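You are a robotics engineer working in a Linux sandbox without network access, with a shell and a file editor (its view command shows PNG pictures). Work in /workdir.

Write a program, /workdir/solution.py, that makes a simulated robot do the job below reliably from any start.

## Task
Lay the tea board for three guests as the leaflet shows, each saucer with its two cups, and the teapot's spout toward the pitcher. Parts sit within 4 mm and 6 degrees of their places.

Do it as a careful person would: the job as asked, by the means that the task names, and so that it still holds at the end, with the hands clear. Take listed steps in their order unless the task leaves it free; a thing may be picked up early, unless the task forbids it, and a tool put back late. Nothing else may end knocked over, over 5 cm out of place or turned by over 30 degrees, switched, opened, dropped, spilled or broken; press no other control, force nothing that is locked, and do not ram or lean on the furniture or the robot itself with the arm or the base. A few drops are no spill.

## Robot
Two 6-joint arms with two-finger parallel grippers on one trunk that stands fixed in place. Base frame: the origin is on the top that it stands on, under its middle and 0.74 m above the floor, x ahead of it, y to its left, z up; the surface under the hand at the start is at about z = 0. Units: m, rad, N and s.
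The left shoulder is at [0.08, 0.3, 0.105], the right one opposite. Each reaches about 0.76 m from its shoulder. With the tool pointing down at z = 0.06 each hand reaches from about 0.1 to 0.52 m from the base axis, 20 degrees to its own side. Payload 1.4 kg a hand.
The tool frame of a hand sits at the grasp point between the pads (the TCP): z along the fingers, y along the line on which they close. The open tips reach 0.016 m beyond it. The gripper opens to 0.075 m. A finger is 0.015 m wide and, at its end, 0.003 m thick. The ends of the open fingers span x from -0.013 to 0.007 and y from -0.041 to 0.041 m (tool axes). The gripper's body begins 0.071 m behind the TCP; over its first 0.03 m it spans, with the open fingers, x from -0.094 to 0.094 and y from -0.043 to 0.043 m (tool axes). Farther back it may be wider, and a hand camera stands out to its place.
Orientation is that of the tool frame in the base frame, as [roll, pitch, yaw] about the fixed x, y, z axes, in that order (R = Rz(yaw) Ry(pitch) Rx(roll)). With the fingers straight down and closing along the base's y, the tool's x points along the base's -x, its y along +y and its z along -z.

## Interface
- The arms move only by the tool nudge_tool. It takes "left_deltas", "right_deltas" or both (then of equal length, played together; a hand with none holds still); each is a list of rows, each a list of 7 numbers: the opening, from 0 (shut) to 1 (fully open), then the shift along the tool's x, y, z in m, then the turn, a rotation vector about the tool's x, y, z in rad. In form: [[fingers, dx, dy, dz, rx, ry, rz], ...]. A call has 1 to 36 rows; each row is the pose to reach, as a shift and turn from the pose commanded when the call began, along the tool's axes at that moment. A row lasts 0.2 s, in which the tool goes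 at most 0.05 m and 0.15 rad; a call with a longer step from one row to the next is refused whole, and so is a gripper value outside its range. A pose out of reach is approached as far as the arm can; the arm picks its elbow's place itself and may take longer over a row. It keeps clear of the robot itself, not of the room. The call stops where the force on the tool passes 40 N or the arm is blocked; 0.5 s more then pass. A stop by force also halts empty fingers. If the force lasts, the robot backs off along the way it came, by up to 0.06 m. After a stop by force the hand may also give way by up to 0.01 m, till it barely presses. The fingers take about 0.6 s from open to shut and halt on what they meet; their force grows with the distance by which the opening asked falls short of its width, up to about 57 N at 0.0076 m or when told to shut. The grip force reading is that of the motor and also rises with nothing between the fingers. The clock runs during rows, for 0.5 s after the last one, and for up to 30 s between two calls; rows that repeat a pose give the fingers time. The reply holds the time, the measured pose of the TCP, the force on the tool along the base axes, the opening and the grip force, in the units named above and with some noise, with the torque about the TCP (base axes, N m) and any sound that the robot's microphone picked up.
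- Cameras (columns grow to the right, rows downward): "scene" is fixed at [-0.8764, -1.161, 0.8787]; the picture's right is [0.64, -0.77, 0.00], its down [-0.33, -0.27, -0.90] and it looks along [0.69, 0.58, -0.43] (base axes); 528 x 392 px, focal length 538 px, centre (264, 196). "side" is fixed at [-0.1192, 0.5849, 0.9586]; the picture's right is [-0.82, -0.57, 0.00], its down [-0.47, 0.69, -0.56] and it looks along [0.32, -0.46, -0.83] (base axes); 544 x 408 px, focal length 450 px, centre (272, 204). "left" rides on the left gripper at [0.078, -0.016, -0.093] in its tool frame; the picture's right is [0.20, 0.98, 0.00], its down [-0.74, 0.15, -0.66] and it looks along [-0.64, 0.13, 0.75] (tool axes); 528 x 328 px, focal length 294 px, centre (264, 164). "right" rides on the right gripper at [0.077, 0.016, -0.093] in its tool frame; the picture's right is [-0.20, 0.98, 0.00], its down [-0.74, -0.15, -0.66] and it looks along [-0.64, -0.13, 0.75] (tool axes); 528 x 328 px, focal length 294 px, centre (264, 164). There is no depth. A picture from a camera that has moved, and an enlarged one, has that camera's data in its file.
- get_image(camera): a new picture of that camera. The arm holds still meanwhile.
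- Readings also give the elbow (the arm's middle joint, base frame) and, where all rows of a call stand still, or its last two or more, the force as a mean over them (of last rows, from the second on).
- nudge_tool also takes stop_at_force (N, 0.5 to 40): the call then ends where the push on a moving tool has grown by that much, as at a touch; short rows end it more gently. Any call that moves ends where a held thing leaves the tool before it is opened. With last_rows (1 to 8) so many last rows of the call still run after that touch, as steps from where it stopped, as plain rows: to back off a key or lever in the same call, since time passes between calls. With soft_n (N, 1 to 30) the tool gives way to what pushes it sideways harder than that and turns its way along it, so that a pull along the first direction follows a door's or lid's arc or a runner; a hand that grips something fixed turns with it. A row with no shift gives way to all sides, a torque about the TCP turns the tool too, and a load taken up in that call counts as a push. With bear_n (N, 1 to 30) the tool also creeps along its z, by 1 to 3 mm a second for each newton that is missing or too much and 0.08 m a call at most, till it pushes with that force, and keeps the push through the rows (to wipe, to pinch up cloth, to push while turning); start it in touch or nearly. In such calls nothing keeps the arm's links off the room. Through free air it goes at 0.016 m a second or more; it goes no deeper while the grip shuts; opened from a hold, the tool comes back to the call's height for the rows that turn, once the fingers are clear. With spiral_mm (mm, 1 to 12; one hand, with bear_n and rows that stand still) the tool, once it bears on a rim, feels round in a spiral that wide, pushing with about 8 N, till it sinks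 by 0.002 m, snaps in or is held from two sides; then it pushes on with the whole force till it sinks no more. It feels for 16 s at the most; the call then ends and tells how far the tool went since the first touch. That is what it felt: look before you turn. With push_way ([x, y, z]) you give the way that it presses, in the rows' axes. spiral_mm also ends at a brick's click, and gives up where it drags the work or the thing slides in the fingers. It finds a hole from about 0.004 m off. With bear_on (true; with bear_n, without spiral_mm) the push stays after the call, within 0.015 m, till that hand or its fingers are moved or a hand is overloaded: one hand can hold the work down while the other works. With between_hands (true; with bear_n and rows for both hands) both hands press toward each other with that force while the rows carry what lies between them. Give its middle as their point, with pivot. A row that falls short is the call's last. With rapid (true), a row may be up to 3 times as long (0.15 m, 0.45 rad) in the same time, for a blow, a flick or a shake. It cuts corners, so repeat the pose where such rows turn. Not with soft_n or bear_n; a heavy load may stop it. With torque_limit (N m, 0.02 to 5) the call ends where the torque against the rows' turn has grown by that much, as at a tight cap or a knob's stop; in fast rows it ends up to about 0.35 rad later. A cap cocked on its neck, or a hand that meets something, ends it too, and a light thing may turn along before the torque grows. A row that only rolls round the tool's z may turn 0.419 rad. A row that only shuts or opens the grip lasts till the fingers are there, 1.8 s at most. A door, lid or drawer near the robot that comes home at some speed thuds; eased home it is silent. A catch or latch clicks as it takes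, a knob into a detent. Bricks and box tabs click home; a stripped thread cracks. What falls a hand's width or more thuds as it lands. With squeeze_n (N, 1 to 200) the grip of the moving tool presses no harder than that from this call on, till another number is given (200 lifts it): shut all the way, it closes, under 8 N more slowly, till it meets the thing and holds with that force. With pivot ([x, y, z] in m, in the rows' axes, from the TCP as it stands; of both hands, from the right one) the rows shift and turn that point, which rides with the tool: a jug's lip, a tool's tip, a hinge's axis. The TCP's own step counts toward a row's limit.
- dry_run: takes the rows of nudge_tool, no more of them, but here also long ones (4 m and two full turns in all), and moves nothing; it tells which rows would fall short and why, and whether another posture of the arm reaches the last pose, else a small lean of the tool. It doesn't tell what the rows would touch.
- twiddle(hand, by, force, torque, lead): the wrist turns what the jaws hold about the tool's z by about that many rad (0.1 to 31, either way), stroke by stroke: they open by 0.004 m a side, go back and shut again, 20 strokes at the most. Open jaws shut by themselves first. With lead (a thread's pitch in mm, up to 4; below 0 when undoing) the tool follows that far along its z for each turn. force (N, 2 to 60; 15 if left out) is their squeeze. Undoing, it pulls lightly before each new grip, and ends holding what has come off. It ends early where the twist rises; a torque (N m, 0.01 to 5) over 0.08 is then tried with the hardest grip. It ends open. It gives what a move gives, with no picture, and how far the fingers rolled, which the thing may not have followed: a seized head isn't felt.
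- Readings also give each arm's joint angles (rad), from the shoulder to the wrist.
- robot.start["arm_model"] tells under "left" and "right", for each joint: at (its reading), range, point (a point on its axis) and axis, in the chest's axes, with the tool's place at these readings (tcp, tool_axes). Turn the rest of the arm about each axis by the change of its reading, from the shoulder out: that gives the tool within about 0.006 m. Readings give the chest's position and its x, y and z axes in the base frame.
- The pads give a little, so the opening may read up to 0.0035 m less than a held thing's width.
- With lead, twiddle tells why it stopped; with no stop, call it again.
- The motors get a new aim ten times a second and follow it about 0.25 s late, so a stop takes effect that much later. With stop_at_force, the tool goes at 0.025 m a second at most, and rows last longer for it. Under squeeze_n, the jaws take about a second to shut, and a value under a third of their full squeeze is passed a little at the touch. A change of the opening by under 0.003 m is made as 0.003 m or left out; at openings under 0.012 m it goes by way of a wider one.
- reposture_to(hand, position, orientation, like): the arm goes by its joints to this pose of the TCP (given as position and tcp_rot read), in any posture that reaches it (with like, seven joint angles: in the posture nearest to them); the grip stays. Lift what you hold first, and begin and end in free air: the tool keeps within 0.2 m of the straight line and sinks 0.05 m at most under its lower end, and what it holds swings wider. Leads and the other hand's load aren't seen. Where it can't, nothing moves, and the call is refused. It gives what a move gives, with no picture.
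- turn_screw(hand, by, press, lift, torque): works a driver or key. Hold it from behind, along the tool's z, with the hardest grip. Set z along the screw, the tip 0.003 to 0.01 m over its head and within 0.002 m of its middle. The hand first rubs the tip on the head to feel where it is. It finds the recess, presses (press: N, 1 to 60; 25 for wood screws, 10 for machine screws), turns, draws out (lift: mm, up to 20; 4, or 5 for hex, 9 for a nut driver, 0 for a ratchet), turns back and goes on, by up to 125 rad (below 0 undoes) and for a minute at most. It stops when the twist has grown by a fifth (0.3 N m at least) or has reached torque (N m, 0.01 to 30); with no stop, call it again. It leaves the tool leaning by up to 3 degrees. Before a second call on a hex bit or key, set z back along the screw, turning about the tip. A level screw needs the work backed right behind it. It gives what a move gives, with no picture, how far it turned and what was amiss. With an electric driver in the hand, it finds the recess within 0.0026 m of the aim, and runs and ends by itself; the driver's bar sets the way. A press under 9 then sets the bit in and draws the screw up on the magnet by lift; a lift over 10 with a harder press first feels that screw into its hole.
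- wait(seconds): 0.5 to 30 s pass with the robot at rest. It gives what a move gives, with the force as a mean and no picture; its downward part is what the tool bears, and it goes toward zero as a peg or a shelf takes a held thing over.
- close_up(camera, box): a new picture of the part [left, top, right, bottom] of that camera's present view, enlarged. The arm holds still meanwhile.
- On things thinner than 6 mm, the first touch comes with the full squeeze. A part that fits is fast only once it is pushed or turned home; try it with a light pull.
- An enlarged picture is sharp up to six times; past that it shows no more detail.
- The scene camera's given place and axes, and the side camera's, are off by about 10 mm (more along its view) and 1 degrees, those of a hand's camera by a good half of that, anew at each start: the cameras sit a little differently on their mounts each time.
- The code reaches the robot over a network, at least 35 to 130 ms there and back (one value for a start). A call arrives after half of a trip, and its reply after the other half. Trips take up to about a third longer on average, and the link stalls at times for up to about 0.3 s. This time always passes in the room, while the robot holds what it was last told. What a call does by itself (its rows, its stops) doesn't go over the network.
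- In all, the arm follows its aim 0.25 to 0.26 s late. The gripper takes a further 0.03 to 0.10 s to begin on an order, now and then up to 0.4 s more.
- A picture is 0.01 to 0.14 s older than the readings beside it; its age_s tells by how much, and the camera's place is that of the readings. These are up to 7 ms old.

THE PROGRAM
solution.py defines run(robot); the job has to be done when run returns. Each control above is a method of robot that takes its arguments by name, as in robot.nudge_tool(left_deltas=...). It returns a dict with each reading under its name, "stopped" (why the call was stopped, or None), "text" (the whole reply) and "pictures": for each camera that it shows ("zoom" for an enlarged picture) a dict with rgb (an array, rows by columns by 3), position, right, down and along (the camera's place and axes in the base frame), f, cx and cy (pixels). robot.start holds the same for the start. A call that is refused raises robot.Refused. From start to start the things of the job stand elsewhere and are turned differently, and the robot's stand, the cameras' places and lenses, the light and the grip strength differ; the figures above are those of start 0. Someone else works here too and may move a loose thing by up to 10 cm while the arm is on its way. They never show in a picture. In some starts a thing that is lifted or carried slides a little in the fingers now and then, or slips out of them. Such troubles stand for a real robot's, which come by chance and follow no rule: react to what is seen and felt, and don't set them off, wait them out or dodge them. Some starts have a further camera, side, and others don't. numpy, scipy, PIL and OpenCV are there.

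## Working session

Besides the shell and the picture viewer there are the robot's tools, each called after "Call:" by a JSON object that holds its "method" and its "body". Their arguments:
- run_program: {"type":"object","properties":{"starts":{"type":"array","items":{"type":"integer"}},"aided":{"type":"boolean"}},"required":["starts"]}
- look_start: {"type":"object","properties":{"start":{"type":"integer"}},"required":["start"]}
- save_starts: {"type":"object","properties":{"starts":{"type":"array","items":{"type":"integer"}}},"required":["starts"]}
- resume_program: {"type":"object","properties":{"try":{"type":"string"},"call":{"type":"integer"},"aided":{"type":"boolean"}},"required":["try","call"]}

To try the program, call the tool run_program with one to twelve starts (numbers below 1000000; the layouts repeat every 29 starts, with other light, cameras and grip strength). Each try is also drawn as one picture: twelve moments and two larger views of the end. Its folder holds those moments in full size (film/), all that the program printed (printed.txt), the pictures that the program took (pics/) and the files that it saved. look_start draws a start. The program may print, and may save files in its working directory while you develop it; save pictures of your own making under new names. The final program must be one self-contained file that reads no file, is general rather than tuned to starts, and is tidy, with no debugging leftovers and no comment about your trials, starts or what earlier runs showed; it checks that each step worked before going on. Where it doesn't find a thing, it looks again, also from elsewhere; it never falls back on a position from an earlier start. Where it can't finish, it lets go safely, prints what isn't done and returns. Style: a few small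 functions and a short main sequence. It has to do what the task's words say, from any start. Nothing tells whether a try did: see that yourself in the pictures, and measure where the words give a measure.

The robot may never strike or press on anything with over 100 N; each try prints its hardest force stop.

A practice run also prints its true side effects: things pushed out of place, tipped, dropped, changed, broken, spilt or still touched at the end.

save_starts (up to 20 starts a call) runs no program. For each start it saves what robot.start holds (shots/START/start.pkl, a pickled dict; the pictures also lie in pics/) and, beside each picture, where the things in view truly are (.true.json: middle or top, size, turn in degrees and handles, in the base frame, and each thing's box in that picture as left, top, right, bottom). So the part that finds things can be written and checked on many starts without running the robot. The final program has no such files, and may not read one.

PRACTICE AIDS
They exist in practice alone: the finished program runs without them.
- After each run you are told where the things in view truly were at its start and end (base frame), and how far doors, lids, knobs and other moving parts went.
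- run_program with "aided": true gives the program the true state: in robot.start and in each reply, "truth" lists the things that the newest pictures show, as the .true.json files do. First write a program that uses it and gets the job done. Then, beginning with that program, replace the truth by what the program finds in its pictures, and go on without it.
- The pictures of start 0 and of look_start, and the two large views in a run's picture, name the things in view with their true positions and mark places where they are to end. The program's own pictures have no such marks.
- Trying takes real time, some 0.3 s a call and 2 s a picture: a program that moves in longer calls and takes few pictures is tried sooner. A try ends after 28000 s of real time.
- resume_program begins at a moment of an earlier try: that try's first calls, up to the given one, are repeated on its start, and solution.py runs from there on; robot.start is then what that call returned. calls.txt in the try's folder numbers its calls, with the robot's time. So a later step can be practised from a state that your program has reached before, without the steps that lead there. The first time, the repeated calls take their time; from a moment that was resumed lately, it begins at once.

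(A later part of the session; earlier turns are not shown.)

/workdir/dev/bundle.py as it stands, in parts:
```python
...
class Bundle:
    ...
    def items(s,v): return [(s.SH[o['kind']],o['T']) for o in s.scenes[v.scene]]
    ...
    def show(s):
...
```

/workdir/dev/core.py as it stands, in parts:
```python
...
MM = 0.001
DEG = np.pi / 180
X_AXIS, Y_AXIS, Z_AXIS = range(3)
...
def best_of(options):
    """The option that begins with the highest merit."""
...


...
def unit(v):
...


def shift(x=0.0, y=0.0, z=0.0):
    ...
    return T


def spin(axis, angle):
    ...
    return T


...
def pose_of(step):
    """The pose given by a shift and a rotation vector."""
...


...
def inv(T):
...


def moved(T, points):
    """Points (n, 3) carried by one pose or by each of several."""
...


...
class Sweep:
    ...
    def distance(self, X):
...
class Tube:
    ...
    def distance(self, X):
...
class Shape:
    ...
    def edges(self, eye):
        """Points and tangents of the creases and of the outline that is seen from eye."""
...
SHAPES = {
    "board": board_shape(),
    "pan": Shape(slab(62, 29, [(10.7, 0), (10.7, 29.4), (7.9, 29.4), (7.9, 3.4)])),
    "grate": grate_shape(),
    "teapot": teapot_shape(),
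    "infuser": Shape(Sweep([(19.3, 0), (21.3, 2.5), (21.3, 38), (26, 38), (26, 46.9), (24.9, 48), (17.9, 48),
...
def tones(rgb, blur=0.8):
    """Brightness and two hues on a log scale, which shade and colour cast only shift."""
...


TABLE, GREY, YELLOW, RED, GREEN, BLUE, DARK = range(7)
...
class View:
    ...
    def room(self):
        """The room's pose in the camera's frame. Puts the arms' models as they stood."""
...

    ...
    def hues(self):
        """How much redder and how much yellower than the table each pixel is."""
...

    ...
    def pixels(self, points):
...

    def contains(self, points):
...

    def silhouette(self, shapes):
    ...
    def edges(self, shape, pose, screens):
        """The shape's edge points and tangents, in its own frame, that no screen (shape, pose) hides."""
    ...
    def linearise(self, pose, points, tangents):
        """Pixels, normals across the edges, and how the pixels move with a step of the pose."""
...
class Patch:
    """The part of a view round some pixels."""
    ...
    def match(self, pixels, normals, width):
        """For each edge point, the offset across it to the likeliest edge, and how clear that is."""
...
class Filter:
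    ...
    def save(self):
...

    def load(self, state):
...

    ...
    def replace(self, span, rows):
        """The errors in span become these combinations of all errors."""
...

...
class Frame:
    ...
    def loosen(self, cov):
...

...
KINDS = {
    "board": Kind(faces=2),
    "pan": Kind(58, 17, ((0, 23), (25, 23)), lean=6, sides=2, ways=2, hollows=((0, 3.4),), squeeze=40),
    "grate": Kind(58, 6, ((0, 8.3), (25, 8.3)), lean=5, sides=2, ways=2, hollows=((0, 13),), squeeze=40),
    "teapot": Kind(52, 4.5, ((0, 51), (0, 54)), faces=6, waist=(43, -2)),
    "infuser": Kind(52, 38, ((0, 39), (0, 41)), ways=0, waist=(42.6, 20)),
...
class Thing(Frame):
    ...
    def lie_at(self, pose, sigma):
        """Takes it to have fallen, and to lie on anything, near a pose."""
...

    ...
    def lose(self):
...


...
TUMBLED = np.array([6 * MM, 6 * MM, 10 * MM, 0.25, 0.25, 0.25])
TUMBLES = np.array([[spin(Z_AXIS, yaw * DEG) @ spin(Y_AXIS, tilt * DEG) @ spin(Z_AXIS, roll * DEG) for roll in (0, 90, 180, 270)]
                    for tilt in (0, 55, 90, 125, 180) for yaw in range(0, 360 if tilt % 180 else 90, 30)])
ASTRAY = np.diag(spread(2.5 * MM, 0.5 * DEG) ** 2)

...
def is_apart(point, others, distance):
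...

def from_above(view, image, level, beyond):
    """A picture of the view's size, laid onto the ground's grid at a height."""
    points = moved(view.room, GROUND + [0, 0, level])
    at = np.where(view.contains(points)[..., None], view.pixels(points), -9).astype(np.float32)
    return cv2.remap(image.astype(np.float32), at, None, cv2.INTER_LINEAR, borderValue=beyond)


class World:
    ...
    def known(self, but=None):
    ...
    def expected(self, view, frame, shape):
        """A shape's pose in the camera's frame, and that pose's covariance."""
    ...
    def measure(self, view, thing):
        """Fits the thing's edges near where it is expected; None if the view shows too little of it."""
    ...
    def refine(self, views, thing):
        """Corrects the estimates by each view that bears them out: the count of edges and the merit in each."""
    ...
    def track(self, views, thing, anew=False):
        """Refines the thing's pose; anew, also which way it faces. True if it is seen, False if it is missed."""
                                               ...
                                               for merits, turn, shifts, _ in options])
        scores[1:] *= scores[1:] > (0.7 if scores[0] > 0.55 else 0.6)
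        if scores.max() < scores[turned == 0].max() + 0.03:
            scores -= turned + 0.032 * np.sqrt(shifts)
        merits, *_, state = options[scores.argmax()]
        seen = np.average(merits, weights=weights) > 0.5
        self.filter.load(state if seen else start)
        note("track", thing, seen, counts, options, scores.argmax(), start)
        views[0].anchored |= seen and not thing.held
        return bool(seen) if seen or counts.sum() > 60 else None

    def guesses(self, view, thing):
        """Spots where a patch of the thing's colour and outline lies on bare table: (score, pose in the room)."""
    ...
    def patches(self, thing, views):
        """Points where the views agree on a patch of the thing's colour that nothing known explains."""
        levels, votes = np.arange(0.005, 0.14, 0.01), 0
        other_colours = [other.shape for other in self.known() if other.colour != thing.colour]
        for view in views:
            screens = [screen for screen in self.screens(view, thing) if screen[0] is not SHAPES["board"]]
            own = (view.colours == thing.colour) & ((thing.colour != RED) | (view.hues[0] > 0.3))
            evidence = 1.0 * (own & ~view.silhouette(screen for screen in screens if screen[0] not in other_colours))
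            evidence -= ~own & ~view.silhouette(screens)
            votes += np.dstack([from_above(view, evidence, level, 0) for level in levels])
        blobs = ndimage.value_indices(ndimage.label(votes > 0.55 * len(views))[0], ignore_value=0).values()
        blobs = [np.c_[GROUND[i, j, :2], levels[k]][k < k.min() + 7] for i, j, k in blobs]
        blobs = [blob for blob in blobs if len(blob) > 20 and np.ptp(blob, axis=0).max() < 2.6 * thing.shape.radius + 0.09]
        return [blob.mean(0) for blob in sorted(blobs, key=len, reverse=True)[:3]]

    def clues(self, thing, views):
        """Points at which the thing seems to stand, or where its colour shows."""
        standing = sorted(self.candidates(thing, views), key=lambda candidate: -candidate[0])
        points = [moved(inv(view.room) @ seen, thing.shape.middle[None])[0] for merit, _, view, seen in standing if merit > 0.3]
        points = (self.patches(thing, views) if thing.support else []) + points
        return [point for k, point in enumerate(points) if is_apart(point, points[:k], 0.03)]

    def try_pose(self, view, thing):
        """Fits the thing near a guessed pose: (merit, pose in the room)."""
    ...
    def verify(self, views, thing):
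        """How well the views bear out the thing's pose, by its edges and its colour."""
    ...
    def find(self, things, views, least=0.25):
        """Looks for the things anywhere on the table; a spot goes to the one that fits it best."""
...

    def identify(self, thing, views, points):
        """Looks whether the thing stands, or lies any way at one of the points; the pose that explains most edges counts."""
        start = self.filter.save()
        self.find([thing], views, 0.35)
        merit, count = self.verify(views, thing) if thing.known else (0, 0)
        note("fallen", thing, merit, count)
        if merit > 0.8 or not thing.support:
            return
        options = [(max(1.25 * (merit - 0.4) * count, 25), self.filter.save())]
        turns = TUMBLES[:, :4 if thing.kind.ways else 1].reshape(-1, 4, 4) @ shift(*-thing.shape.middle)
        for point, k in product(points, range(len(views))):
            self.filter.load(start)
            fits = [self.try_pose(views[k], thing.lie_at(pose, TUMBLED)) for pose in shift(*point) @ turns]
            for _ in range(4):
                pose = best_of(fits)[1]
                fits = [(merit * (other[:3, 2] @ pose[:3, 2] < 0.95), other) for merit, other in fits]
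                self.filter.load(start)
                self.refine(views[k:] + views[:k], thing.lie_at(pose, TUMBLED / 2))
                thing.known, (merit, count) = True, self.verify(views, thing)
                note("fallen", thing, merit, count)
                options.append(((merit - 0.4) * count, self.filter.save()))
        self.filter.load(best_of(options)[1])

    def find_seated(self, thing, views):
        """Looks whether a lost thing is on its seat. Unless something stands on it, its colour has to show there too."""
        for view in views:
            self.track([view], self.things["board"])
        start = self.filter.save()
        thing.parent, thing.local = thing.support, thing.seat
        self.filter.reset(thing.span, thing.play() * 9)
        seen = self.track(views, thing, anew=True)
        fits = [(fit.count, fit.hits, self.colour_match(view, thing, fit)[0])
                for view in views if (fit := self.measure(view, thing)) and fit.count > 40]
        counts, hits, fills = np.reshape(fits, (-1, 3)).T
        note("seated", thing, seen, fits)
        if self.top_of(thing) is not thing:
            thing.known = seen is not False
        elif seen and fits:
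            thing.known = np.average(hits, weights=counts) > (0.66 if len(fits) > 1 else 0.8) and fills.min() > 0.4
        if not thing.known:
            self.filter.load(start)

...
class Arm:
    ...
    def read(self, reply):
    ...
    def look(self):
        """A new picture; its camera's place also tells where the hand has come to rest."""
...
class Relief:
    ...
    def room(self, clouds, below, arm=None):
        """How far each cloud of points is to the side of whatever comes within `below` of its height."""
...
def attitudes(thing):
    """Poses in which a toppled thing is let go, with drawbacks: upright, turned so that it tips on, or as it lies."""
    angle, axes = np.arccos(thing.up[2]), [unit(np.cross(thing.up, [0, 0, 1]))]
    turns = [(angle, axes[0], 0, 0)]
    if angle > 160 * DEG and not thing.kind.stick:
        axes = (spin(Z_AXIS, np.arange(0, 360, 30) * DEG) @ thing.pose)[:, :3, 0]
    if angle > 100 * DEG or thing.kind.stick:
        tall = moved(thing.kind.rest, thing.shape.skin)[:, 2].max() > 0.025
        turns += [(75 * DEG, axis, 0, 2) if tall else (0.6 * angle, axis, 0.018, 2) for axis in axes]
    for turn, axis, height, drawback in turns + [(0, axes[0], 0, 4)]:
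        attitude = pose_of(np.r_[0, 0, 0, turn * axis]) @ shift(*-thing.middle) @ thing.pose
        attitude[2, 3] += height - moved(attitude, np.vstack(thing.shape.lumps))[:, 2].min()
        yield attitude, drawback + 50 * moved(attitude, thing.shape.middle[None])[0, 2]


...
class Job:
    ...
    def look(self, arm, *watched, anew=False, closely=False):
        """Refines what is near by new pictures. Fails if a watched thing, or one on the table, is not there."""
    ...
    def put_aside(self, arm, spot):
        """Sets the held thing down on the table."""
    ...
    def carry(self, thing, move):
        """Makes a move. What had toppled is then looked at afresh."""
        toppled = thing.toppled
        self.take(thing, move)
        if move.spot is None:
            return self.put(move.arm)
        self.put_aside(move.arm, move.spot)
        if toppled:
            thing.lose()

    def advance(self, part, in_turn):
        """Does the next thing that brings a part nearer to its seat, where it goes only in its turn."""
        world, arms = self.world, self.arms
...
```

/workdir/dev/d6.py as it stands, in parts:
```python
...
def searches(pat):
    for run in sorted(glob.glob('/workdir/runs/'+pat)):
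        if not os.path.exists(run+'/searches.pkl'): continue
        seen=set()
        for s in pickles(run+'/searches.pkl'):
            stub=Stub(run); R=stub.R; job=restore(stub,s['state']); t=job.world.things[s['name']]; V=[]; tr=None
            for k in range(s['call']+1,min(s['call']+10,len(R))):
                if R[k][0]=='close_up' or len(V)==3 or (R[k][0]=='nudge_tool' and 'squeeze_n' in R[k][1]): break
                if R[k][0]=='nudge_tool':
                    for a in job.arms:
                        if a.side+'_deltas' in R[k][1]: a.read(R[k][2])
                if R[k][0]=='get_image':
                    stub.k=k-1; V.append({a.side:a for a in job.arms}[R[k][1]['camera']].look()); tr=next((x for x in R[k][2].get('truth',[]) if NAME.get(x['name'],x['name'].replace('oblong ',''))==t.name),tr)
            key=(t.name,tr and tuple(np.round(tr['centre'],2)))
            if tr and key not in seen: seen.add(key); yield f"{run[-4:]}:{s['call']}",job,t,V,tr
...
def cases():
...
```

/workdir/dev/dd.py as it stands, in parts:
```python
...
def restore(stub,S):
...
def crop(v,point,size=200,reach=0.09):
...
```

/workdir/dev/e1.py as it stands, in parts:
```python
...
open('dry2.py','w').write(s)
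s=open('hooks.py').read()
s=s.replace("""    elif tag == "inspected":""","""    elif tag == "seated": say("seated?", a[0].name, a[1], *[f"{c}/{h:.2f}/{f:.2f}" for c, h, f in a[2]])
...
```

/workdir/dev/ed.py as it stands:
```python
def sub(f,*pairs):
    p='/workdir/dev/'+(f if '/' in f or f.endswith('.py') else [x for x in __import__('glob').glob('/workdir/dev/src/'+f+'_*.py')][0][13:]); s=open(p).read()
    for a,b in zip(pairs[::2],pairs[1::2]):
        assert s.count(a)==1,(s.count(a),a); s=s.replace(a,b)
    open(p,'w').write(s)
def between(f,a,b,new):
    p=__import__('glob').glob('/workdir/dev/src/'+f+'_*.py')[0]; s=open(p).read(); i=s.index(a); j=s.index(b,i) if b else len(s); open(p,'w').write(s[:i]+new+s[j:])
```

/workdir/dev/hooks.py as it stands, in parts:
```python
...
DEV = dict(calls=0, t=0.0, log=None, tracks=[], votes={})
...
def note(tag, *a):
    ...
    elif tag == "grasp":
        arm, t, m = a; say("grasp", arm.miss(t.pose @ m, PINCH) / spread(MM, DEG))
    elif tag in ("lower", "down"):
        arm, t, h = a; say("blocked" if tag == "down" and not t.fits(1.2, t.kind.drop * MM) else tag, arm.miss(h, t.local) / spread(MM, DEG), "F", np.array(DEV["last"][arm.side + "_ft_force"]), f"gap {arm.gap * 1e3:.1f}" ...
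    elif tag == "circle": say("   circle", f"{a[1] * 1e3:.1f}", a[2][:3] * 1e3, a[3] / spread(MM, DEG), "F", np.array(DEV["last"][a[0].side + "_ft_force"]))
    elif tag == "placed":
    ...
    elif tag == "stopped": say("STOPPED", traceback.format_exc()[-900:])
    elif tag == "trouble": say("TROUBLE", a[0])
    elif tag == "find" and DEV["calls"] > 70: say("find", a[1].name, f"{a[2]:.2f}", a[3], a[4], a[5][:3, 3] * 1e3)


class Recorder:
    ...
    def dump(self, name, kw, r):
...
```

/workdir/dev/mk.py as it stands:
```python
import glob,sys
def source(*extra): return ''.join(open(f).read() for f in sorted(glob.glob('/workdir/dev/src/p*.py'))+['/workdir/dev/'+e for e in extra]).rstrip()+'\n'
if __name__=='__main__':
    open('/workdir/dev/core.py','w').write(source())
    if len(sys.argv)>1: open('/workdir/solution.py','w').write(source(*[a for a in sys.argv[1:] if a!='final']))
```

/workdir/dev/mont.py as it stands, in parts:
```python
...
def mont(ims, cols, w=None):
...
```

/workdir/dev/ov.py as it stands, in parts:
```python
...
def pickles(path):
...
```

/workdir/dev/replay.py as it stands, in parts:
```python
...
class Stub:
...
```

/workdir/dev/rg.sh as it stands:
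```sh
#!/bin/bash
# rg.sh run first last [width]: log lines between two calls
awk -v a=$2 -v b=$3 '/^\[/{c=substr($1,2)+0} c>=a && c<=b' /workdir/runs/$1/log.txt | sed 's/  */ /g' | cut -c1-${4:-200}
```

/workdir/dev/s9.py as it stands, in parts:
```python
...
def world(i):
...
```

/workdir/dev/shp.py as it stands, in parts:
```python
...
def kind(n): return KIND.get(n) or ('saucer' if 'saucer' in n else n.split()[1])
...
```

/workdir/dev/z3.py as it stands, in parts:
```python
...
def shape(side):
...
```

```bash
cd /workdir/dev; export OMP_NUM_THREADS=1 OPENBLAS_NUM_THREADS=1; python - <<'E'
from ed import *
sub('p6','''        if merit > 0.8 or not thing.support:
            return''','''        if not thing.support:
            return''')
E
python mk.py; cat > t18.py <<'E'
from d6 import *
import pickle
def note(tag,*a):
    if tag=='fallen' and a[0].known:
        t=a[0]; pts=moved(t.pose,t.shape.skin); pen=min([pts[:,2].min()]+[o.shape.distance(moved(inv(o.pose),pts)).min() for o in W.known(but=t)])
        L.append((a[1],a[2],t.fallen,t.pose,pen,t.middle))
core.note=note; part=int(sys.argv[1]); out=[]
for n,(k,job,t,V,tr) in enumerate(cases()):
    if n%2!=part: continue
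    W=job.world; c=np.array(tr['centre']); L=[]
    if sum(v.contains(moved(v.room,c[None])).all() for v in V)<2 or c[2]<0: continue
    near=[p for p in W.clues(t,V) if not is_apart(p,[c],0.08)]
    if near: W.identify(t,V,near); out.append((k,t.name,tr,L)); pickle.dump(out,open(f'opt{part}.pkl','wb'))
E
(timeout 570 python t18.py 0 > o1.txt 2>&1 &); timeout 570 python t18.py 1 > o2.txt 2>&1; sleep 15; cat o1.txt o2.txt; pgrep -f t18.py; cat > t19.py <<'E'
import pickle,numpy as np
C=pickle.load(open('opt0.pkl','rb'))+pickle.load(open('opt1.pkl','rb'))
def tilt(T): return np.degrees(np.arccos(np.clip(T[2,2],-1,1)))
for k,name,tr,L in C:
    if name not in('block','scoop','brush','pan','grate') and 'saucer' not in name: continue
    seen={}
    for m,n,f,T,pen,mid in sorted(L,key=lambda o:-(o[0]-.55)*o[1]): seen.setdefault((f,tuple(np.round(T[:3,2])),tuple(np.round(T[2,:2])) if name=='scoop' else 0),f"{'f' if f else 'S'}{tilt(T):.0f}{'/%.0f'%np.degrees(np.arctan2(T[2,1],T[2,0])) if name=='scoop' else ''}:{m:.2f}*{n}p{pen*1e3:.0f}")
    print(k,name,tr['tilt'],*list(seen.values())[:4])
E
python t19.py
```

```text
Still running in the background as job /tmp/bash_jobs.1000/635e28d3e93b (pid 13269).
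```

```bash
cat /tmp/bash_jobs.1000/635e28d3e93b/stdout | cut -c1-150
```

```text
1 grate 0 f1:0.62*1246p1 S0:0.62*1253p-0 f171:0.11*971p-7 f91:-0.14*861p-26
7 scoop 87 f87/-89:0.86*488p2 S90/0:0.54*477p0 f90/91:0.53*474p-1 f57/-82:0.38*482p-24
9 green saucer 0 S0:0.75*758p0 f2:0.74*758p0 f179:0.87*382p-1 f133:0.37*361p-36
15 grate 0 f0:0.84*1303p1 f179:0.65*1047p6 f82:0.56*465p-17 f108:0.45*467p-25
21 block 90 f91:0.89*320p-3 f90:0.83*353p-2 f94:0.23*317p-7 f165:0.18*293p-30
23 green saucer 0 f0:0.79*482p-0 S0:0.78*480p0 f179:0.84*247p-2 f132:-0.18*191p-47
1031:54 pan 0 f1:0.70*851p-0 S0:0.69*855p-0 f180:0.78*368p-1 f120:0.44*289p-31
1031:494 scoop 90 S90/-0:0.87*551p0 f98/175:0.76*524p5 f100/-10:0.53*492p-14 f90/-94:0.43*540p8
1032:306 block 116 f118:0.90*227p-2 f124:0.52*136p-12 f94:0.51*168p-12 f87:0.51*224p-6
rt21:453 white saucer 0 f0:0.83*928p1 S0:0.82*934p0 f179:0.84*459p-1 f127:0.27*427p-28
art5:436 green saucer 0 f1:0.78*769p-1 S0:0.78*767p-0 f178:0.87*373p-4 f117:-0.13*325p-30
art5:502 white saucer 0 f0:0.81*831p1 S0:0.80*828p0 f179:0.94*365p-1 f143:0.29*348p-37
6 block 0 f0:0.77*619p-1 S0:0.77*625p-0 f180:0.89*338p-3 f91:0.41*322p-14
8 brush 90 f91:0.87*422p0 S90:0.84*419p0 f113:0.02*381p-28 f75:0.02*392p-18
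10 white saucer 0 f1:0.73*761p-1 S0:0.72*764p-1 f179:0.91*366p-1 f145:0.26*333p-36
22 brush 90 f91:0.74*419p-0 S90:0.73*415p0 f47:-0.17*290p-25 f118:-0.05*380p-38
24 white saucer 0 f1:0.84*875p1 f179:0.92*435p-1 f132:0.55*205p-25 f105:0.41*308p-12
1030:365 scoop 90 S90/0:0.84*502p0 f90/0:0.84*501p2 f93/-179:0.79*526p-3 f93/85:0.49*503p-2
1031:336 block 90 f89:0.91*227p-3 f92:0.82*294p-3 f81:0.51*325p-31 f97:0.44*195p-10
1031:633 white saucer 0 f0:0.76*1171p1 S0:0.76*1164p0 f180:0.87*437p-1 f119:0.15*419p-12
art6:83 grate 0 f1:0.73*1729p0 S0:0.72*1704p-0 f166:0.32*1458p-3 f100:-0.55*605p-48
art2:436 block 0 f0:0.81*648p-0 S0:0.80*648p-0 f179:0.88*348p-2 f101:0.29*324p1
art5:487 white saucer 0 f0:0.76*982p1 S0:0.75*986p0 f180:0.94*349p-1 f88:-0.42*314p-48
rt20:529 white saucer 0 f179:0.85*251p-0 f1:0.68*485p1 S0:0.67*464p0 f114:0.48*249p-12
rt22:363 green saucer 0 f1:0.76*687p0 S0:0.75*700p0 f179:0.89*315p-3 f134:0.27*294p-49
```

```bash
cd /workdir/dev; export OMP_NUM_THREADS=1 OPENBLAS_NUM_THREADS=1; python ov.py 034_start1044 446r:block 448r:block 450r:block 446:block 425r:block 427r:block; python -c "
from PIL import Image; im=Image.open('a.png'); im.resize((im.width*2//3,im.height*2//3)).save('a.png')"
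```

```text
(no output)
```

View /workdir/dev/a.png

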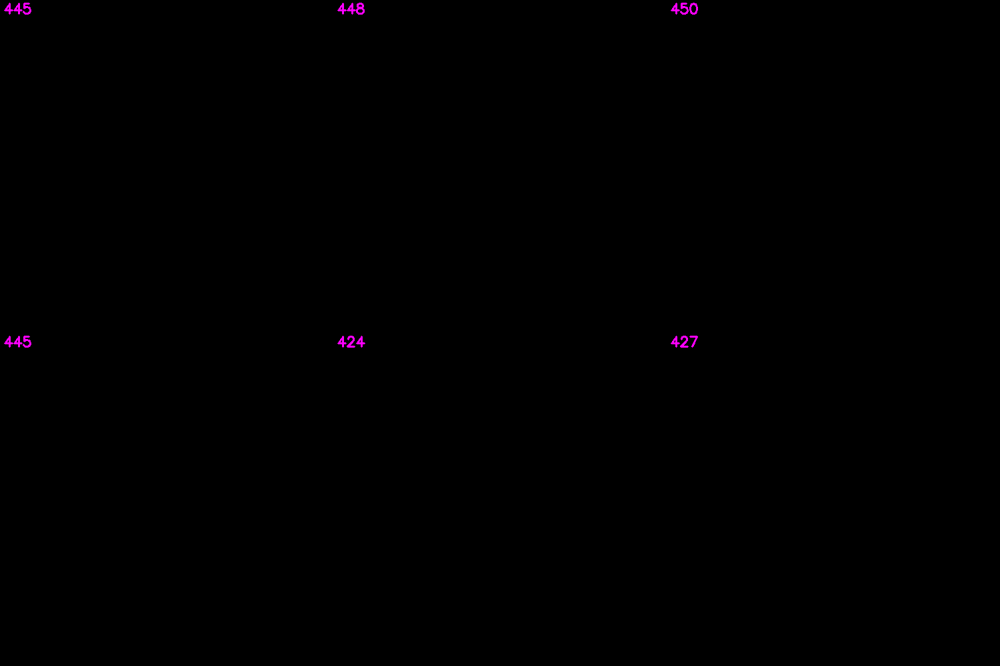

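```bash
cd /workdir/dev; export OMP_NUM_THREADS=1 OPENBLAS_NUM_THREADS=1; cat > t20.py <<'E'
from d6 import *
core.note=lambda *a:0
ims=[]
for k,job,t,V,tr in cases():
    if t.name=='block':
        print(k,tr['tilt'])
        for v in (V+[V[-1]]*3)[:3]:
            im=crop(v,tr['centre'],150,0.055)[0]; cv2.putText(im,f"{k} {tr['tilt']}",(3,12),0,.45,(255,0,255),1); ims.append(im)
Image.fromarray(mont(ims,6)).save('a.png')
E
python t20.py
```

```text
6 0
21 90
1031:336 90
1032:306 116
art2:436 0
1044:422 90
1044:443 180
1046:769 90
1046:791 90
1046:815 0
rt26:309 90
rt26:331 0
rt26:348 90
rt26:370 90
rt26:391 0
```

View /workdir/dev/a.png

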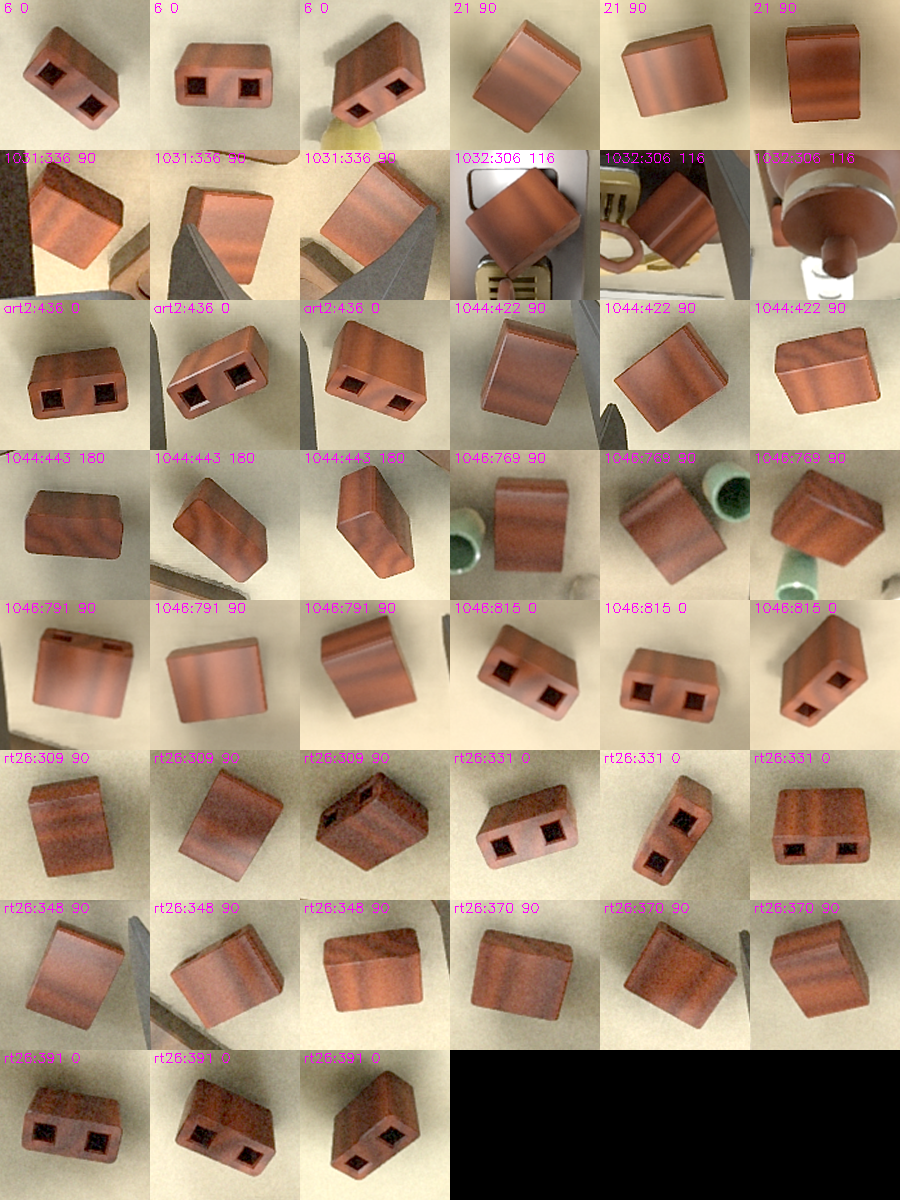

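```bash
cd /workdir/dev; export OMP_NUM_THREADS=1 OPENBLAS_NUM_THREADS=1; cat > t21.py <<'E'
from d6 import *
core.note=lambda *a:0
for pat in ('034_start1034','034_start1046'):
  run='/workdir/runs/'+pat
  for s in pickles(run+'/searches.pkl'):
    if s['call'] not in (725,750,146): continue
    stub=Stub(run); R=stub.R; job=restore(stub,s['state']); t=job.world.things[s['name']]; V=[]; W=job.world
    for k in range(s['call']+1,s['call']+10):
        if len(V)==3: break
        if R[k][0]=='nudge_tool':
            for a in job.arms:
                if a.side+'_deltas' in R[k][1]: a.read(R[k][2])
        if R[k][0]=='get_image': stub.k=k-1; V.append({a.side:a for a in job.arms}[R[k][1]['camera']].look())
    for v in V: W.track([v],job.board)
    print(pat,s['call'],t.seen_at[:3,3]*1e3,[p*1e3 for p in W.patches(t,V)],[p*1e3 for p in W.clues(t,V)])
E
python t21.py; ./rg.sh 034_start1046 146 570 200 | grep -v "STOP\|route" | head -20; python - <<'E'
import pickle,numpy as np
C=pickle.load(open('/workdir/dev/opt0.pkl','rb'))+pickle.load(open('/workdir/dev/opt1.pkl','rb'))
print(sorted((round(max((o[0]-.4)*o[1] for o in L)),n.split()[-1][:4],round(max(L,key=lambda o:(o[0]-.4)*o[1])[4]*1e3)) for k,n,tr,L in C)[:24])
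print(sorted(round(max(L,key=lambda o:(o[0]-.4)*o[1])[4]*1e3) for k,n,tr,L in C)[:14])
E
```

```text
034_start1034 725 [312.1 136.3 131.6] [array([309.6, 201.6,  30.7])] [array([309.6, 201.4,  30.7])]
034_start1034 750 [311.8 182.3  37.7] [array([312.3, 199.2,  32.7]), array([190.3, 291.6,  32. ])] [array([312.3, 199.2,  32.7]), array([190.3, 291.6,  32. ])]
034_start1046 146 [386.5  57.  153.5] [array([593.1,  24.9,  32. ]), array([428. , -31.1,  26. ]), array([400.3, -57.8,  30.8])] [array([593.1,  24.9,  32. ]), array([428. , -31.1,  26. ]), array([400.3, -57.8,  30.8])]
[146 221s] TROUBLE injected drop
[146 221s] SEARCH infuser
 see board:896=81 board:779=86 board:971=82 infuser:207/0/46=60/-/42
[155 253s] seated? infuser True 203/0.62/0.00 46/0.42/0.00
[196 370s] find infuser 0.21 False False [201.8 110.7 -3.9]
[215 427s] find infuser 0.05 False False [-38.3 518.3 -0.9]
[221 447s] find infuser 0.07 False False [-30. 545. 1.5]
[262 578s] find infuser 0.08 False False [ 740.3 -152.4 -0.4]
[570 1356s] find infuser 0.18 False False [206.7 106.4 1.3]
 see f82:0.62*235
[570 1356s] FOUND infuser [203.5 104.9 23. ] 82 fallen truth ([0.208, 0.106, 0.024], 83)
[570 1356s] RIGHT infuser 82 [203.5 104.9 23. ] 2.7 right w52 32 > 50 up 0 [ 389.5 -145.6]
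 see board:771=85 teapot:137=76 gs:384=84 infuser:215=83
 see board:747=86 teapot:143=77 pan:49=88 grate:126=70 gs:422=82 infuser:218=84 btc:38=78
[(50, 'cup', 1), (52, 'cup', 2), (54, 'pitc', -2), (62, 'cup', -1), (67, 'cup', 1), (69, 'cup', 1), (70, 'infu', 0), (71, 'infu', -1), (77, 'infu', 0), (78, 'cup', -2), (81, 'cup', -1), (81, 'pitc', -1), (84, 'cup', -2), (84, 'cup', 0), (97, 'cup', -2), (104, 'cup', 1), (105, 'cup', -1), (109, 'infu', 0), (112, 'bloc', -2), (115, 'cup', 0), (116, 'pitc', -2), (117, 'lid', -1), (125, 'bloc', -3), (133, 'lid', 0)]
[-3, -3, -3, -2, -2, -2, -2, -2, -2, -2, -1, -1, -1, -1]
```

```bash
cd /workdir/dev; export OMP_NUM_THREADS=1 OPENBLAS_NUM_THREADS=1; python - <<'E'
from ed import *
sub('p6','''            evidence = 1.0 * (own & ~view.silhouette(screen for screen in screens if screen[0] not in other_colours))
''','''            alike = view.silhouette(screen for screen in screens if screen[0] not in other_colours)
            evidence = own * np.where(ndimage.binary_dilation(alike, iterations=5), 0.5, 1)
''')
sub('p6','if merit > 0.3]','if merit > 0.12]')
between('p6','    def identify(self','    def find_seated','''    def credit(self, views, thing):
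        """How many edges speak for the thing's pose; fewer if it reaches into another thing, or if its holes don't show."""
        merit, count = self.verify(views, thing)
        points = moved(thing.pose, thing.shape.skin)
        gaps = [other.shape.distance(moved(inv(other.pose), points)) for other in self.known(but=thing)]
        merit += 25 * min(np.min([points[:, 2], *gaps]) + 4 * MM, 0)
        merit += np.mean([holes_show(view, thing) for view in views])
        note("fallen", thing, merit, count)
        return (merit - 0.4) * count

    def identify(self, thing, views, points):
        """Looks whether the thing stands, or lies any way at one of the points; the pose with most credit counts."""
        start = self.filter.save()
        self.find([thing], views, 0.35)
        if not thing.support:
            return
        options = [(35, start), (1.25 * self.credit(views, thing) if thing.known else 0, self.filter.save())]
        turns = TUMBLES[:, :4 if thing.kind.ways else 1].reshape(-1, 4, 4) @ shift(*-thing.shape.middle)
        for point, k in product(points, range(len(views))):
            self.filter.load(start)
            fits = [self.try_pose(views[k], thing.lie_at(pose, TUMBLED)) for pose in shift(*point) @ turns]
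            for _ in range(4):
                pose = best_of(fits)[1]
                fits = [(merit * (other[:3, 2] @ pose[:3, 2] < 0.95), other) for merit, other in fits]
                self.filter.load(start)
                self.refine(views[k:] + views[:k], thing.lie_at(pose, TUMBLED / 2))
                thing.known = True
                options.append((self.credit(views, thing), self.filter.save()))
        self.filter.load(best_of(options)[1])

    def find_lip(self, views, thing):
        """Turns the pitcher's estimate to where its rim shows the lip, which is too slight to stand out in a fit."""
        turns = spin(Z_AXIS, np.arange(-30, 31, 3) * DEG)
        hits = np.zeros(len(turns))
        for view in views:
            if fit := self.measure(view, thing):
                pose, screens = view.room @ thing.pose @ pose_of(fit.step * [1, 1, 1, 1, 1, 0]), self.screens(view, thing)
                hits += rim_hits(view, thing.shape, pose, turns, screens)
        note("lip", hits)
        if hits.max() > hits[9:12].max() + 3:
            thing.turn(turns[hits.argmax()])
            thing.loosen(np.diag([0, 0, 0, 0, 0, 2.5 * DEG]) ** 2)

''')
sub('p6','''def from_above(view''','''def holes_show(view, thing):
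    """A bonus if the view shows the block's holes dark where they should be, a penalty if it doesn't."""
    pose = view.room @ thing.pose
    mouths = moved(pose, BLOCK_TOP)
    if thing.shape is not SHAPES["block"] or unit(mouths[1]) @ pose[:3, 2] > -0.25 or not view.contains(mouths).all():
        return 0.0
    columns, rows = np.round(view.pixels(mouths)).astype(int).T
    first, between, second = tones(view.rgb)[rows, columns, 0]
    return 0.1 if between - max(first, second) > 0.15 else -0.4


def rim_hits(view, shape, pose, turns, screens):
    """For each turn of the pitcher, how many points of its rim would lie on edges, on the side where its lip is expected."""
    shares, counts, patch = [], [], Patch(view, np.clip(view.pixels(moved(pose, shape.skin)), 0, view.size), 20)
    for turn in turns:
        points, tangents = view.edges(shape, pose @ turn, screens)
        x, y, z = moved(turn, points).T
        rim = (np.abs(np.arctan2(y, x)) < 1) & (z > 55 * MM)
        if rim.sum() < 6:
            return 0
        offset, clear = patch.match(*view.linearise(pose @ turn, points[rim], tangents[rim])[:2], 1.2)
        shares.append(np.mean(np.minimum(2 * clear, 1) * np.exp(-offset ** 2)))
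        counts.append(rim.sum())
    return np.multiply(shares, np.mean(counts))


def from_above(view''')
sub('p6','''ASTRAY = ''','''BLOCK_TOP = np.array([(-18, 0, 50), (0, 0, 50), (18, 0, 50)]) * MM
ASTRAY = ''')
sub('p6','''        views[0].anchored |= seen and not thing.held
''','''        views[0].anchored |= seen and not thing.held
        if seen and anew and thing.shape is SHAPES["pitcher"]:
            self.find_lip(views, thing)
''')
sub('p8','''    if angle > 100 * DEG or thing.kind.stick:
        tall = moved(thing.kind.rest, thing.shape.skin)[:, 2].max() > 0.025
''','''    tall = moved(thing.kind.rest, thing.shape.skin)[:, 2].max() > 0.03
    if angle > 100 * DEG or not tall:
''')
sub('p9','''        self.put_aside(move.arm, move.spot)
        if toppled:
            thing.lose()
''','''        try:
            self.put_aside(move.arm, move.spot)
        finally:
            if toppled and not thing.held:
                thing.lose()
''')
s=open('hooks.py').read()
s=s.replace('''    elif tag == "trouble":''','''    elif tag == "lip": DEV["tracks"].append(f"lip{3 * a[0].argmax() - 30}:{a[0].max():.0f}/{a[0][9:12].max():.0f}")
    elif tag == "trouble":''')
open('hooks.py','w').write(s)
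E
python mk.py; grep -n "def loosen" -A4 src/p5_filter.py; python - <<'E'
from core import *
for n,k in KINDS.items(): print(n, round(moved(k.rest,SHAPES[n].skin)[:,2].max()*1e3,1),end='; ')
E
cat dry2.py; timeout 500 python d6.py 0/1 1034:725 1044:443 1044:422 1046:769 1046:791 1046:815 rt26:309 rt26:348 rt26:370 21 6 1031:336 1032:306 1036:143
```

```text
56:    def loosen(self, cov):
57-        self.filter.cov[self.span, self.span] += cov
58-
59-    @property
60-    def pose(self):
board 25.0; pan 29.4; grate 17.5; teapot 60.8; infuser 48.0; lid 30.8; pitcher 65.8; strainer 19.0; block 50.0; scoop 12.0; brush 12.0; saucer 14.1; aroma cup 50.0; tasting cup 29.5; """stuck cases from runs, or random toppled things on the board"""
from dry import *; import d6,os
def why(W,arms,t):
    around=surroundings(W,t); free=Relief([(t.shape,shift(z=2*MM)@t.pose)]); print('pose',t.middle*1e3,'up',t.up*100,'x',t.pose[:3,0]*100)
    for kind,grips in t.kind.clasps(t.shape):
        print(kind.width,*[[int(np.isfinite(effort(A,t.pose@grips,kind.open_gap,t.way_up,r)).sum()) for r in(free,Relief(W.solids(but=t)),around)] for A in arms])
def finish(tag,W,arms,t):
    if os.environ.get('WHY'): why(W,arms,t)
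    t0=time.time(); job=Dry(W,arms,routes=False,all=True)
    k=job.parts.index(t); job.parts=job.parts[:k+1]
    try: job.lay()
    except Failed as e: job.out.append(f'FAILED')
    print(tag,t.name,round(time.time()-t0),'s',*job.out,flush=True)
if sys.argv[1]=='runs':
    for pat in('030_start1028','030_start1032'):
        for k,job,t,V,tr in d6.searches(pat):
            if k not in('1028:606','1032:306'): continue
            core.note=lambda *a:0; W=job.world; c=np.array(tr['centre']); W.identify(t,V,[p for p in W.clues(t,V) if not is_apart(p,[c],0.08)]); finish(k,W,job.arms,t)
else:
  for seed in (range(*map(int,sys.argv[1].split(':'))) if ':' in sys.argv[1] else map(int,sys.argv[1:])):
    rng=np.random.default_rng(seed); W,arms=s9.world(seed%29); parts=list(W.things.values())[1:]
    t=W.things[str(rng.choice(['infuser','pitcher','block','scoop','brush','lid','strainer','green aroma cup','white aroma cup','blue aroma cup','green tasting cup','white tasting cup','blue tasting cup','white saucer']))]
    if seed>=500: t=W.things[['infuser','infuser','white aroma cup','green tasting cup','pitcher','block','lid','strainer'][seed%8]]
    if seed>=600: t=W.things['teapot']
    for p in parts[:parts.index(t)]: p.parent,p.local,p.known,p.placed=p.support,p.seat,True,True
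    relief=Relief(W.solids(but=t)); t.known=True
    lie=0 if t.name in('lid','strainer','white saucer','scoop','brush') else 63 if 'tasting' in t.name else 90
    if seed>=500: lie=140 if t.name=='lid' else 180
    if seed>=600: lie=[180,113,51][seed%3]
    while True:
        pose=W.things['board'].pose@flat(*rng.uniform([-.13,-.2],[.11,.2]),0,rng.uniform(0,6.3))@spin(X_AXIS,lie*DEG)@t.kind.rest@shift(*-t.shape.middle); P=moved(pose,t.shape.skin)
        pose=shift(z=(relief.heights[relief.cells(P)]-P[:,2]).max())@pose; low=moved(pose,t.shape.skin)[:,2].min()
        if low<0.042 and (low<0.003 or relief.heights[relief.cells(pose@[*t.shape.middle,1])]>low-.006): break
    if 300<=seed<400:
        t=W.things[['infuser','white aroma cup','green tasting cup','pitcher','blue tasting cup'][seed%5]]; W,arms=s9.world(seed%29); parts=list(W.things.values())[1:]; t=W.things[t.name]
        for p in parts[:parts.index(t)]: p.parent,p.local,p.known,p.placed=p.support,p.seat,True,True
        relief=Relief(W.solids(but=t)); t.known=True; B=W.things['board'].pose
        while True:
            side=rng.choice([0,0,1,-1]); along=rng.uniform(-.8,.8); yaw=rng.normal()*.25+rng.choice([0,np.pi])+(0 if side==0 else np.pi/2)
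            pose=spin(Z_AXIS,yaw)@spin(X_AXIS,(63 if 'tasting' in t.name else 90)*DEG)@shift(*-t.shape.middle); P=moved(pose,t.shape.skin); pose=shift(z=-P[:,2].min())@pose
            pose=B@(shift(-.101-P[:,0].max(),along*.17) if side==0 else shift(along*.09,side*(.181+(-side*P[:,1]).max())))@pose
            if (relief.widened[relief.cells(moved(pose,t.shape.skin))][:,3]<.026).all() and all(np.linalg.norm(o.middle-pose[:3,3])>.07 for o in W.known(but=t) if o.support): break
    t.lie_at(pose,FALLEN); finish(f"{seed} {(inv(W.things['board'].pose)@[*t.middle,1])[:3]*1e3}",W,arms,t)
ok  6 block truth 0 3 clues 2 [[-1, 2, 2]] S0 2mm | f0:293 S0:291 f180:166 19s
ok  21 block truth 90 3 clues 2 [[2, -2, 10]] f91 3mm | f91:156 f106:-125 f73:-202 18s
ok  1031:336 block truth 90 3 clues 1 [[4, -1, 11]] f88 8mm | f88:114 f123:-96 f73:-99 17s
ok  1032:306 block truth 116 3 clues 1 [[3, 2, -11]] f118 3mm | f118:110 f62:71 f103:-5 17s
BAD 1034:725 green tasting cup truth 49 3 clues 1 [[-4, 38, -23]] False f163:17 f71:6 f94:1 4s
BAD 1036:143 infuser truth 0 2 clues 3 [] False 0s
ok  1044:422 block truth 90 3 clues 1 [[0, 3, 6]] f90 3mm | f90:170 f133:-46 f60:-179 18s
ok  1044:443 block truth 180 3 clues 1 [[-1, 1, 7]] f180 3mm | f180:180 f88:-5 f0:-13 19s
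ok  1046:769 block truth 90 3 clues 2 [[-1, -3, 10]] f92 3mm | f92:137 f115:-26 f64:-260 19s
ok  1046:791 block truth 90 3 clues 1 [[-6, -5, 7]] f90 6mm | f90:196 f68:-184 f126:-289 19s
ok  1046:815 block truth 0 3 clues 1 [[-5, -6, 2]] S0 6mm | f0:264 S0:256 f180:168 19s
ok  rt26:309 block truth 90 3 clues 1 [[-2, 0, 7]] f89 4mm | f89:167 f112:-51 f174:-179 19s
ok  rt26:348 block truth 90 3 clues 1 [[-3, -3, 6]] f90 3mm | f90:161 f170:-185 f66:-198 19s
ok  rt26:370 block truth 90 3 clues 1 [[-5, 0, 7]] f90 4mm | f90:176 f116:8 f72:-387 18s
```

```bash
cd /workdir/dev; export OMP_NUM_THREADS=1 OPENBLAS_NUM_THREADS=1; python - <<'E'
from ed import *
sub('p8','''    tall = moved(thing.kind.rest, thing.shape.skin)[:, 2].max() > 0.03
''','''    tall = not thing.kind.stick and thing.shape.high[2] > 0.55 * thing.kind.width * MM
''')
E
python mk.py; cat > t22.py <<'E'
from d6 import *
core.note=lambda *a:0
for k,job,t,V,tr in searches('034_start1034'):
    if k!='1034:725': continue
    W=job.world; c=np.array(tr['centre']); ims=[]
    for v in V: W.track([v],job.board)
    for v in V:
        screens=[s for s in W.screens(v,t) if s[0] is not SHAPES['board']]; other=[o.shape for o in W.known() if o.colour!=t.colour]
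        own=v.colours==t.colour; alike=v.silhouette(s for s in screens if s[0] not in other)
        e=own*np.where(ndimage.binary_dilation(alike,iterations=5),.5,1)-(~own&~v.silhouette(screens))
        im,M=crop(v,c,300); ims+=[im,cv2.warpAffine(np.dstack([(e*127+127).astype('u1')]*3),M,(300,300))]
    Image.fromarray(mont(ims,6)).save('a.png'); print(W.patches(t,V))
E
python t22.py
```

```text
[array([0.3, 0.2, 0. ])]
```

View /workdir/dev/a.png

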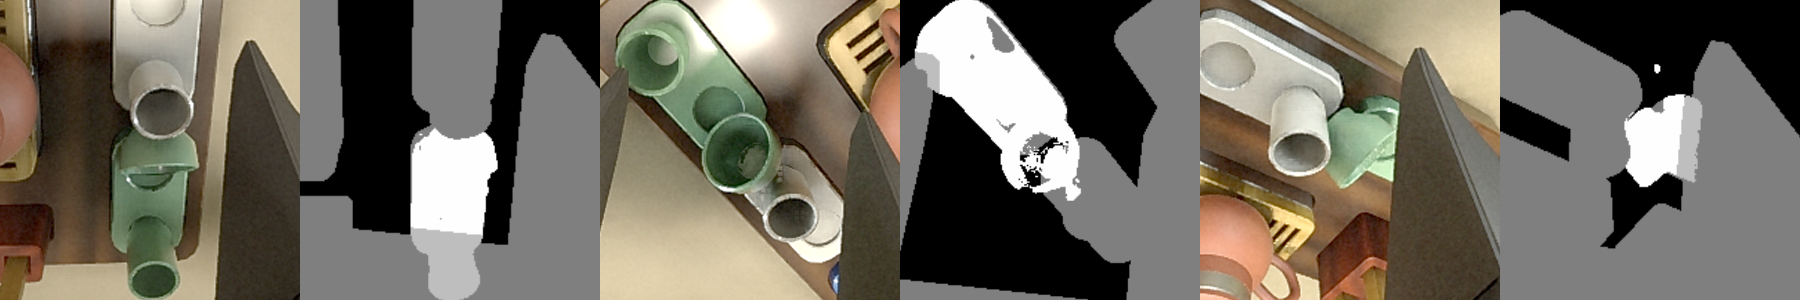

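```bash
cd /workdir/dev; export OMP_NUM_THREADS=1 OPENBLAS_NUM_THREADS=1; python - <<'E'
from ed import *
between('p6','''        other_colours = [''','''            votes += np.dstack''','''        for view in views:
            fixed = [screen for screen in self.screens(view, thing) if screen[0] not in SHAPES.values()]
            parts = {other: (other.shape, view.room @ other.pose) for other in self.known() if other.support}
            alike = view.silhouette(fixed + [parts[other] for other in parts if other.colour == thing.colour])
            own = (view.colours == thing.colour) & ((thing.colour != RED) | (view.hues[0] > 0.3))
            evidence = own * np.where(ndimage.binary_dilation(alike, iterations=5), 0.5, 1)
            evidence -= ~own & ~view.silhouette(fixed + list(parts.values()))
''')
E
python mk.py; cat > t23.py <<'E'
from d6 import *
core.note=lambda *a:0
for n,(k,job,t,V,tr) in enumerate(cases()):
    if n%2!=int(sys.argv[1]): continue
    W=job.world; c=np.array(tr['centre'])
    if sum(v.contains(moved(v.room,c[None])).all() for v in V)<2 or c[2]<0: continue
    P=W.patches(t,V); C=W.clues(t,V); d=lambda C:min([np.linalg.norm(p-c)*1e3 for p in C],default=999)
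    print(k,t.name.split()[-1][:4],len(P),len(C),round(d(P)),round(d(C)),flush=True)
E
(timeout 500 python t23.py 0 > o1.txt 2>&1 &); timeout 500 python t23.py 1 > o2.txt 2>&1; sleep 6; cat o1.txt o2.txt | awk '{p+=$3;c+=$4;n++} $6>18||$5>25{printf "%s; ",$0} END{print "\n",n,p/n,c/n}'; timeout 200 python d6.py 0/1 1034:725
```

```text
3 infu 2 3 22 22; 1028:207 pitc 1 1 22 22; 1028:606 cup 2 2 20 20; 1031:494 scoo 2 2 38 38; 1036:143 infu 3 3 101 101; 1040:154 infu 0 1 999 7; 1040:192 infu 2 2 20 20; 1044:251 infu 2 2 29 29; 1046:1106 scoo 1 2 32 32; rt18:425 sauc 1 1 25 25; 8 brus 2 3 21 21; 26 cup 3 3 107 107; 28 cup 3 4 89 89; art6:83 grat 1 1 20 20; rt27:531 cup 1 1 20 20; 1036:340 scoo 2 4 22 22; 1038:572 infu 0 1 999 5; 1040:214 infu 3 4 124 8; 1040:346 stra 0 1 999 6; 1044:259 infu 0 2 999 5; 1049:895 sauc 3 3 24 24; 1049:1031 cup 3 3 25 25; 
 127 1.52756 1.73228
ok  1034:725 green tasting cup truth 49 3 clues 1 [[2, -3, 10]] f50 6mm | f50:109 f158:35 f133:31 5s
```

```bash
cd /workdir/dev; export OMP_NUM_THREADS=1 OPENBLAS_NUM_THREADS=1; cat > t22.py <<'E'
from d6 import *
core.note=lambda *a:0
ims=[]
for k,job,t,V,tr in cases():
    if str(k) not in sys.argv[1:]: continue
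    W=job.world; c=np.array(tr['centre'])
    for v in (V+V)[:3]:
        fixed=[s for s in W.screens(v,t) if s[0] not in SHAPES.values()]; parts={o:(o.shape,v.room@o.pose) for o in W.known() if o.support}
        own=v.colours==t.colour; alike=v.silhouette(fixed+[parts[o] for o in parts if o.colour==t.colour])
        e=own*np.where(ndimage.binary_dilation(alike,iterations=5),.5,1)-(~own&~v.silhouette(fixed+list(parts.values())))
        im,M=crop(v,c,240,0.13); ims+=[im,cv2.warpAffine(np.dstack([(e*127+127).astype('u1')]*3),M,(240,240))]
    print(k,t.name,c*1e3,[p*1e3 for p in W.patches(t,V)])
Image.fromarray(mont(ims,6)).save('a.png')
E
python t22.py 26 28 1036:143
```

```text
26 white aroma cup [202. 289.  20.] [array([370.6, 334.6,  31.1]), array([127. , 187.1,  27.9]), array([300.2, 250.4,  37.6])]
28 white tasting cup [425. 237.  27.] [array([369.4, 343.8,  33.3]), array([179.4, 211.7,  37.4]), array([466.5, 158.3,  35.9])]
1036:143 infuser [470. -92.  24.] [array([ 861.6, -301.1,   10.3]), array([684.5, -54.5,  30.4]), array([370.3, -93.2,  11.2])]
```

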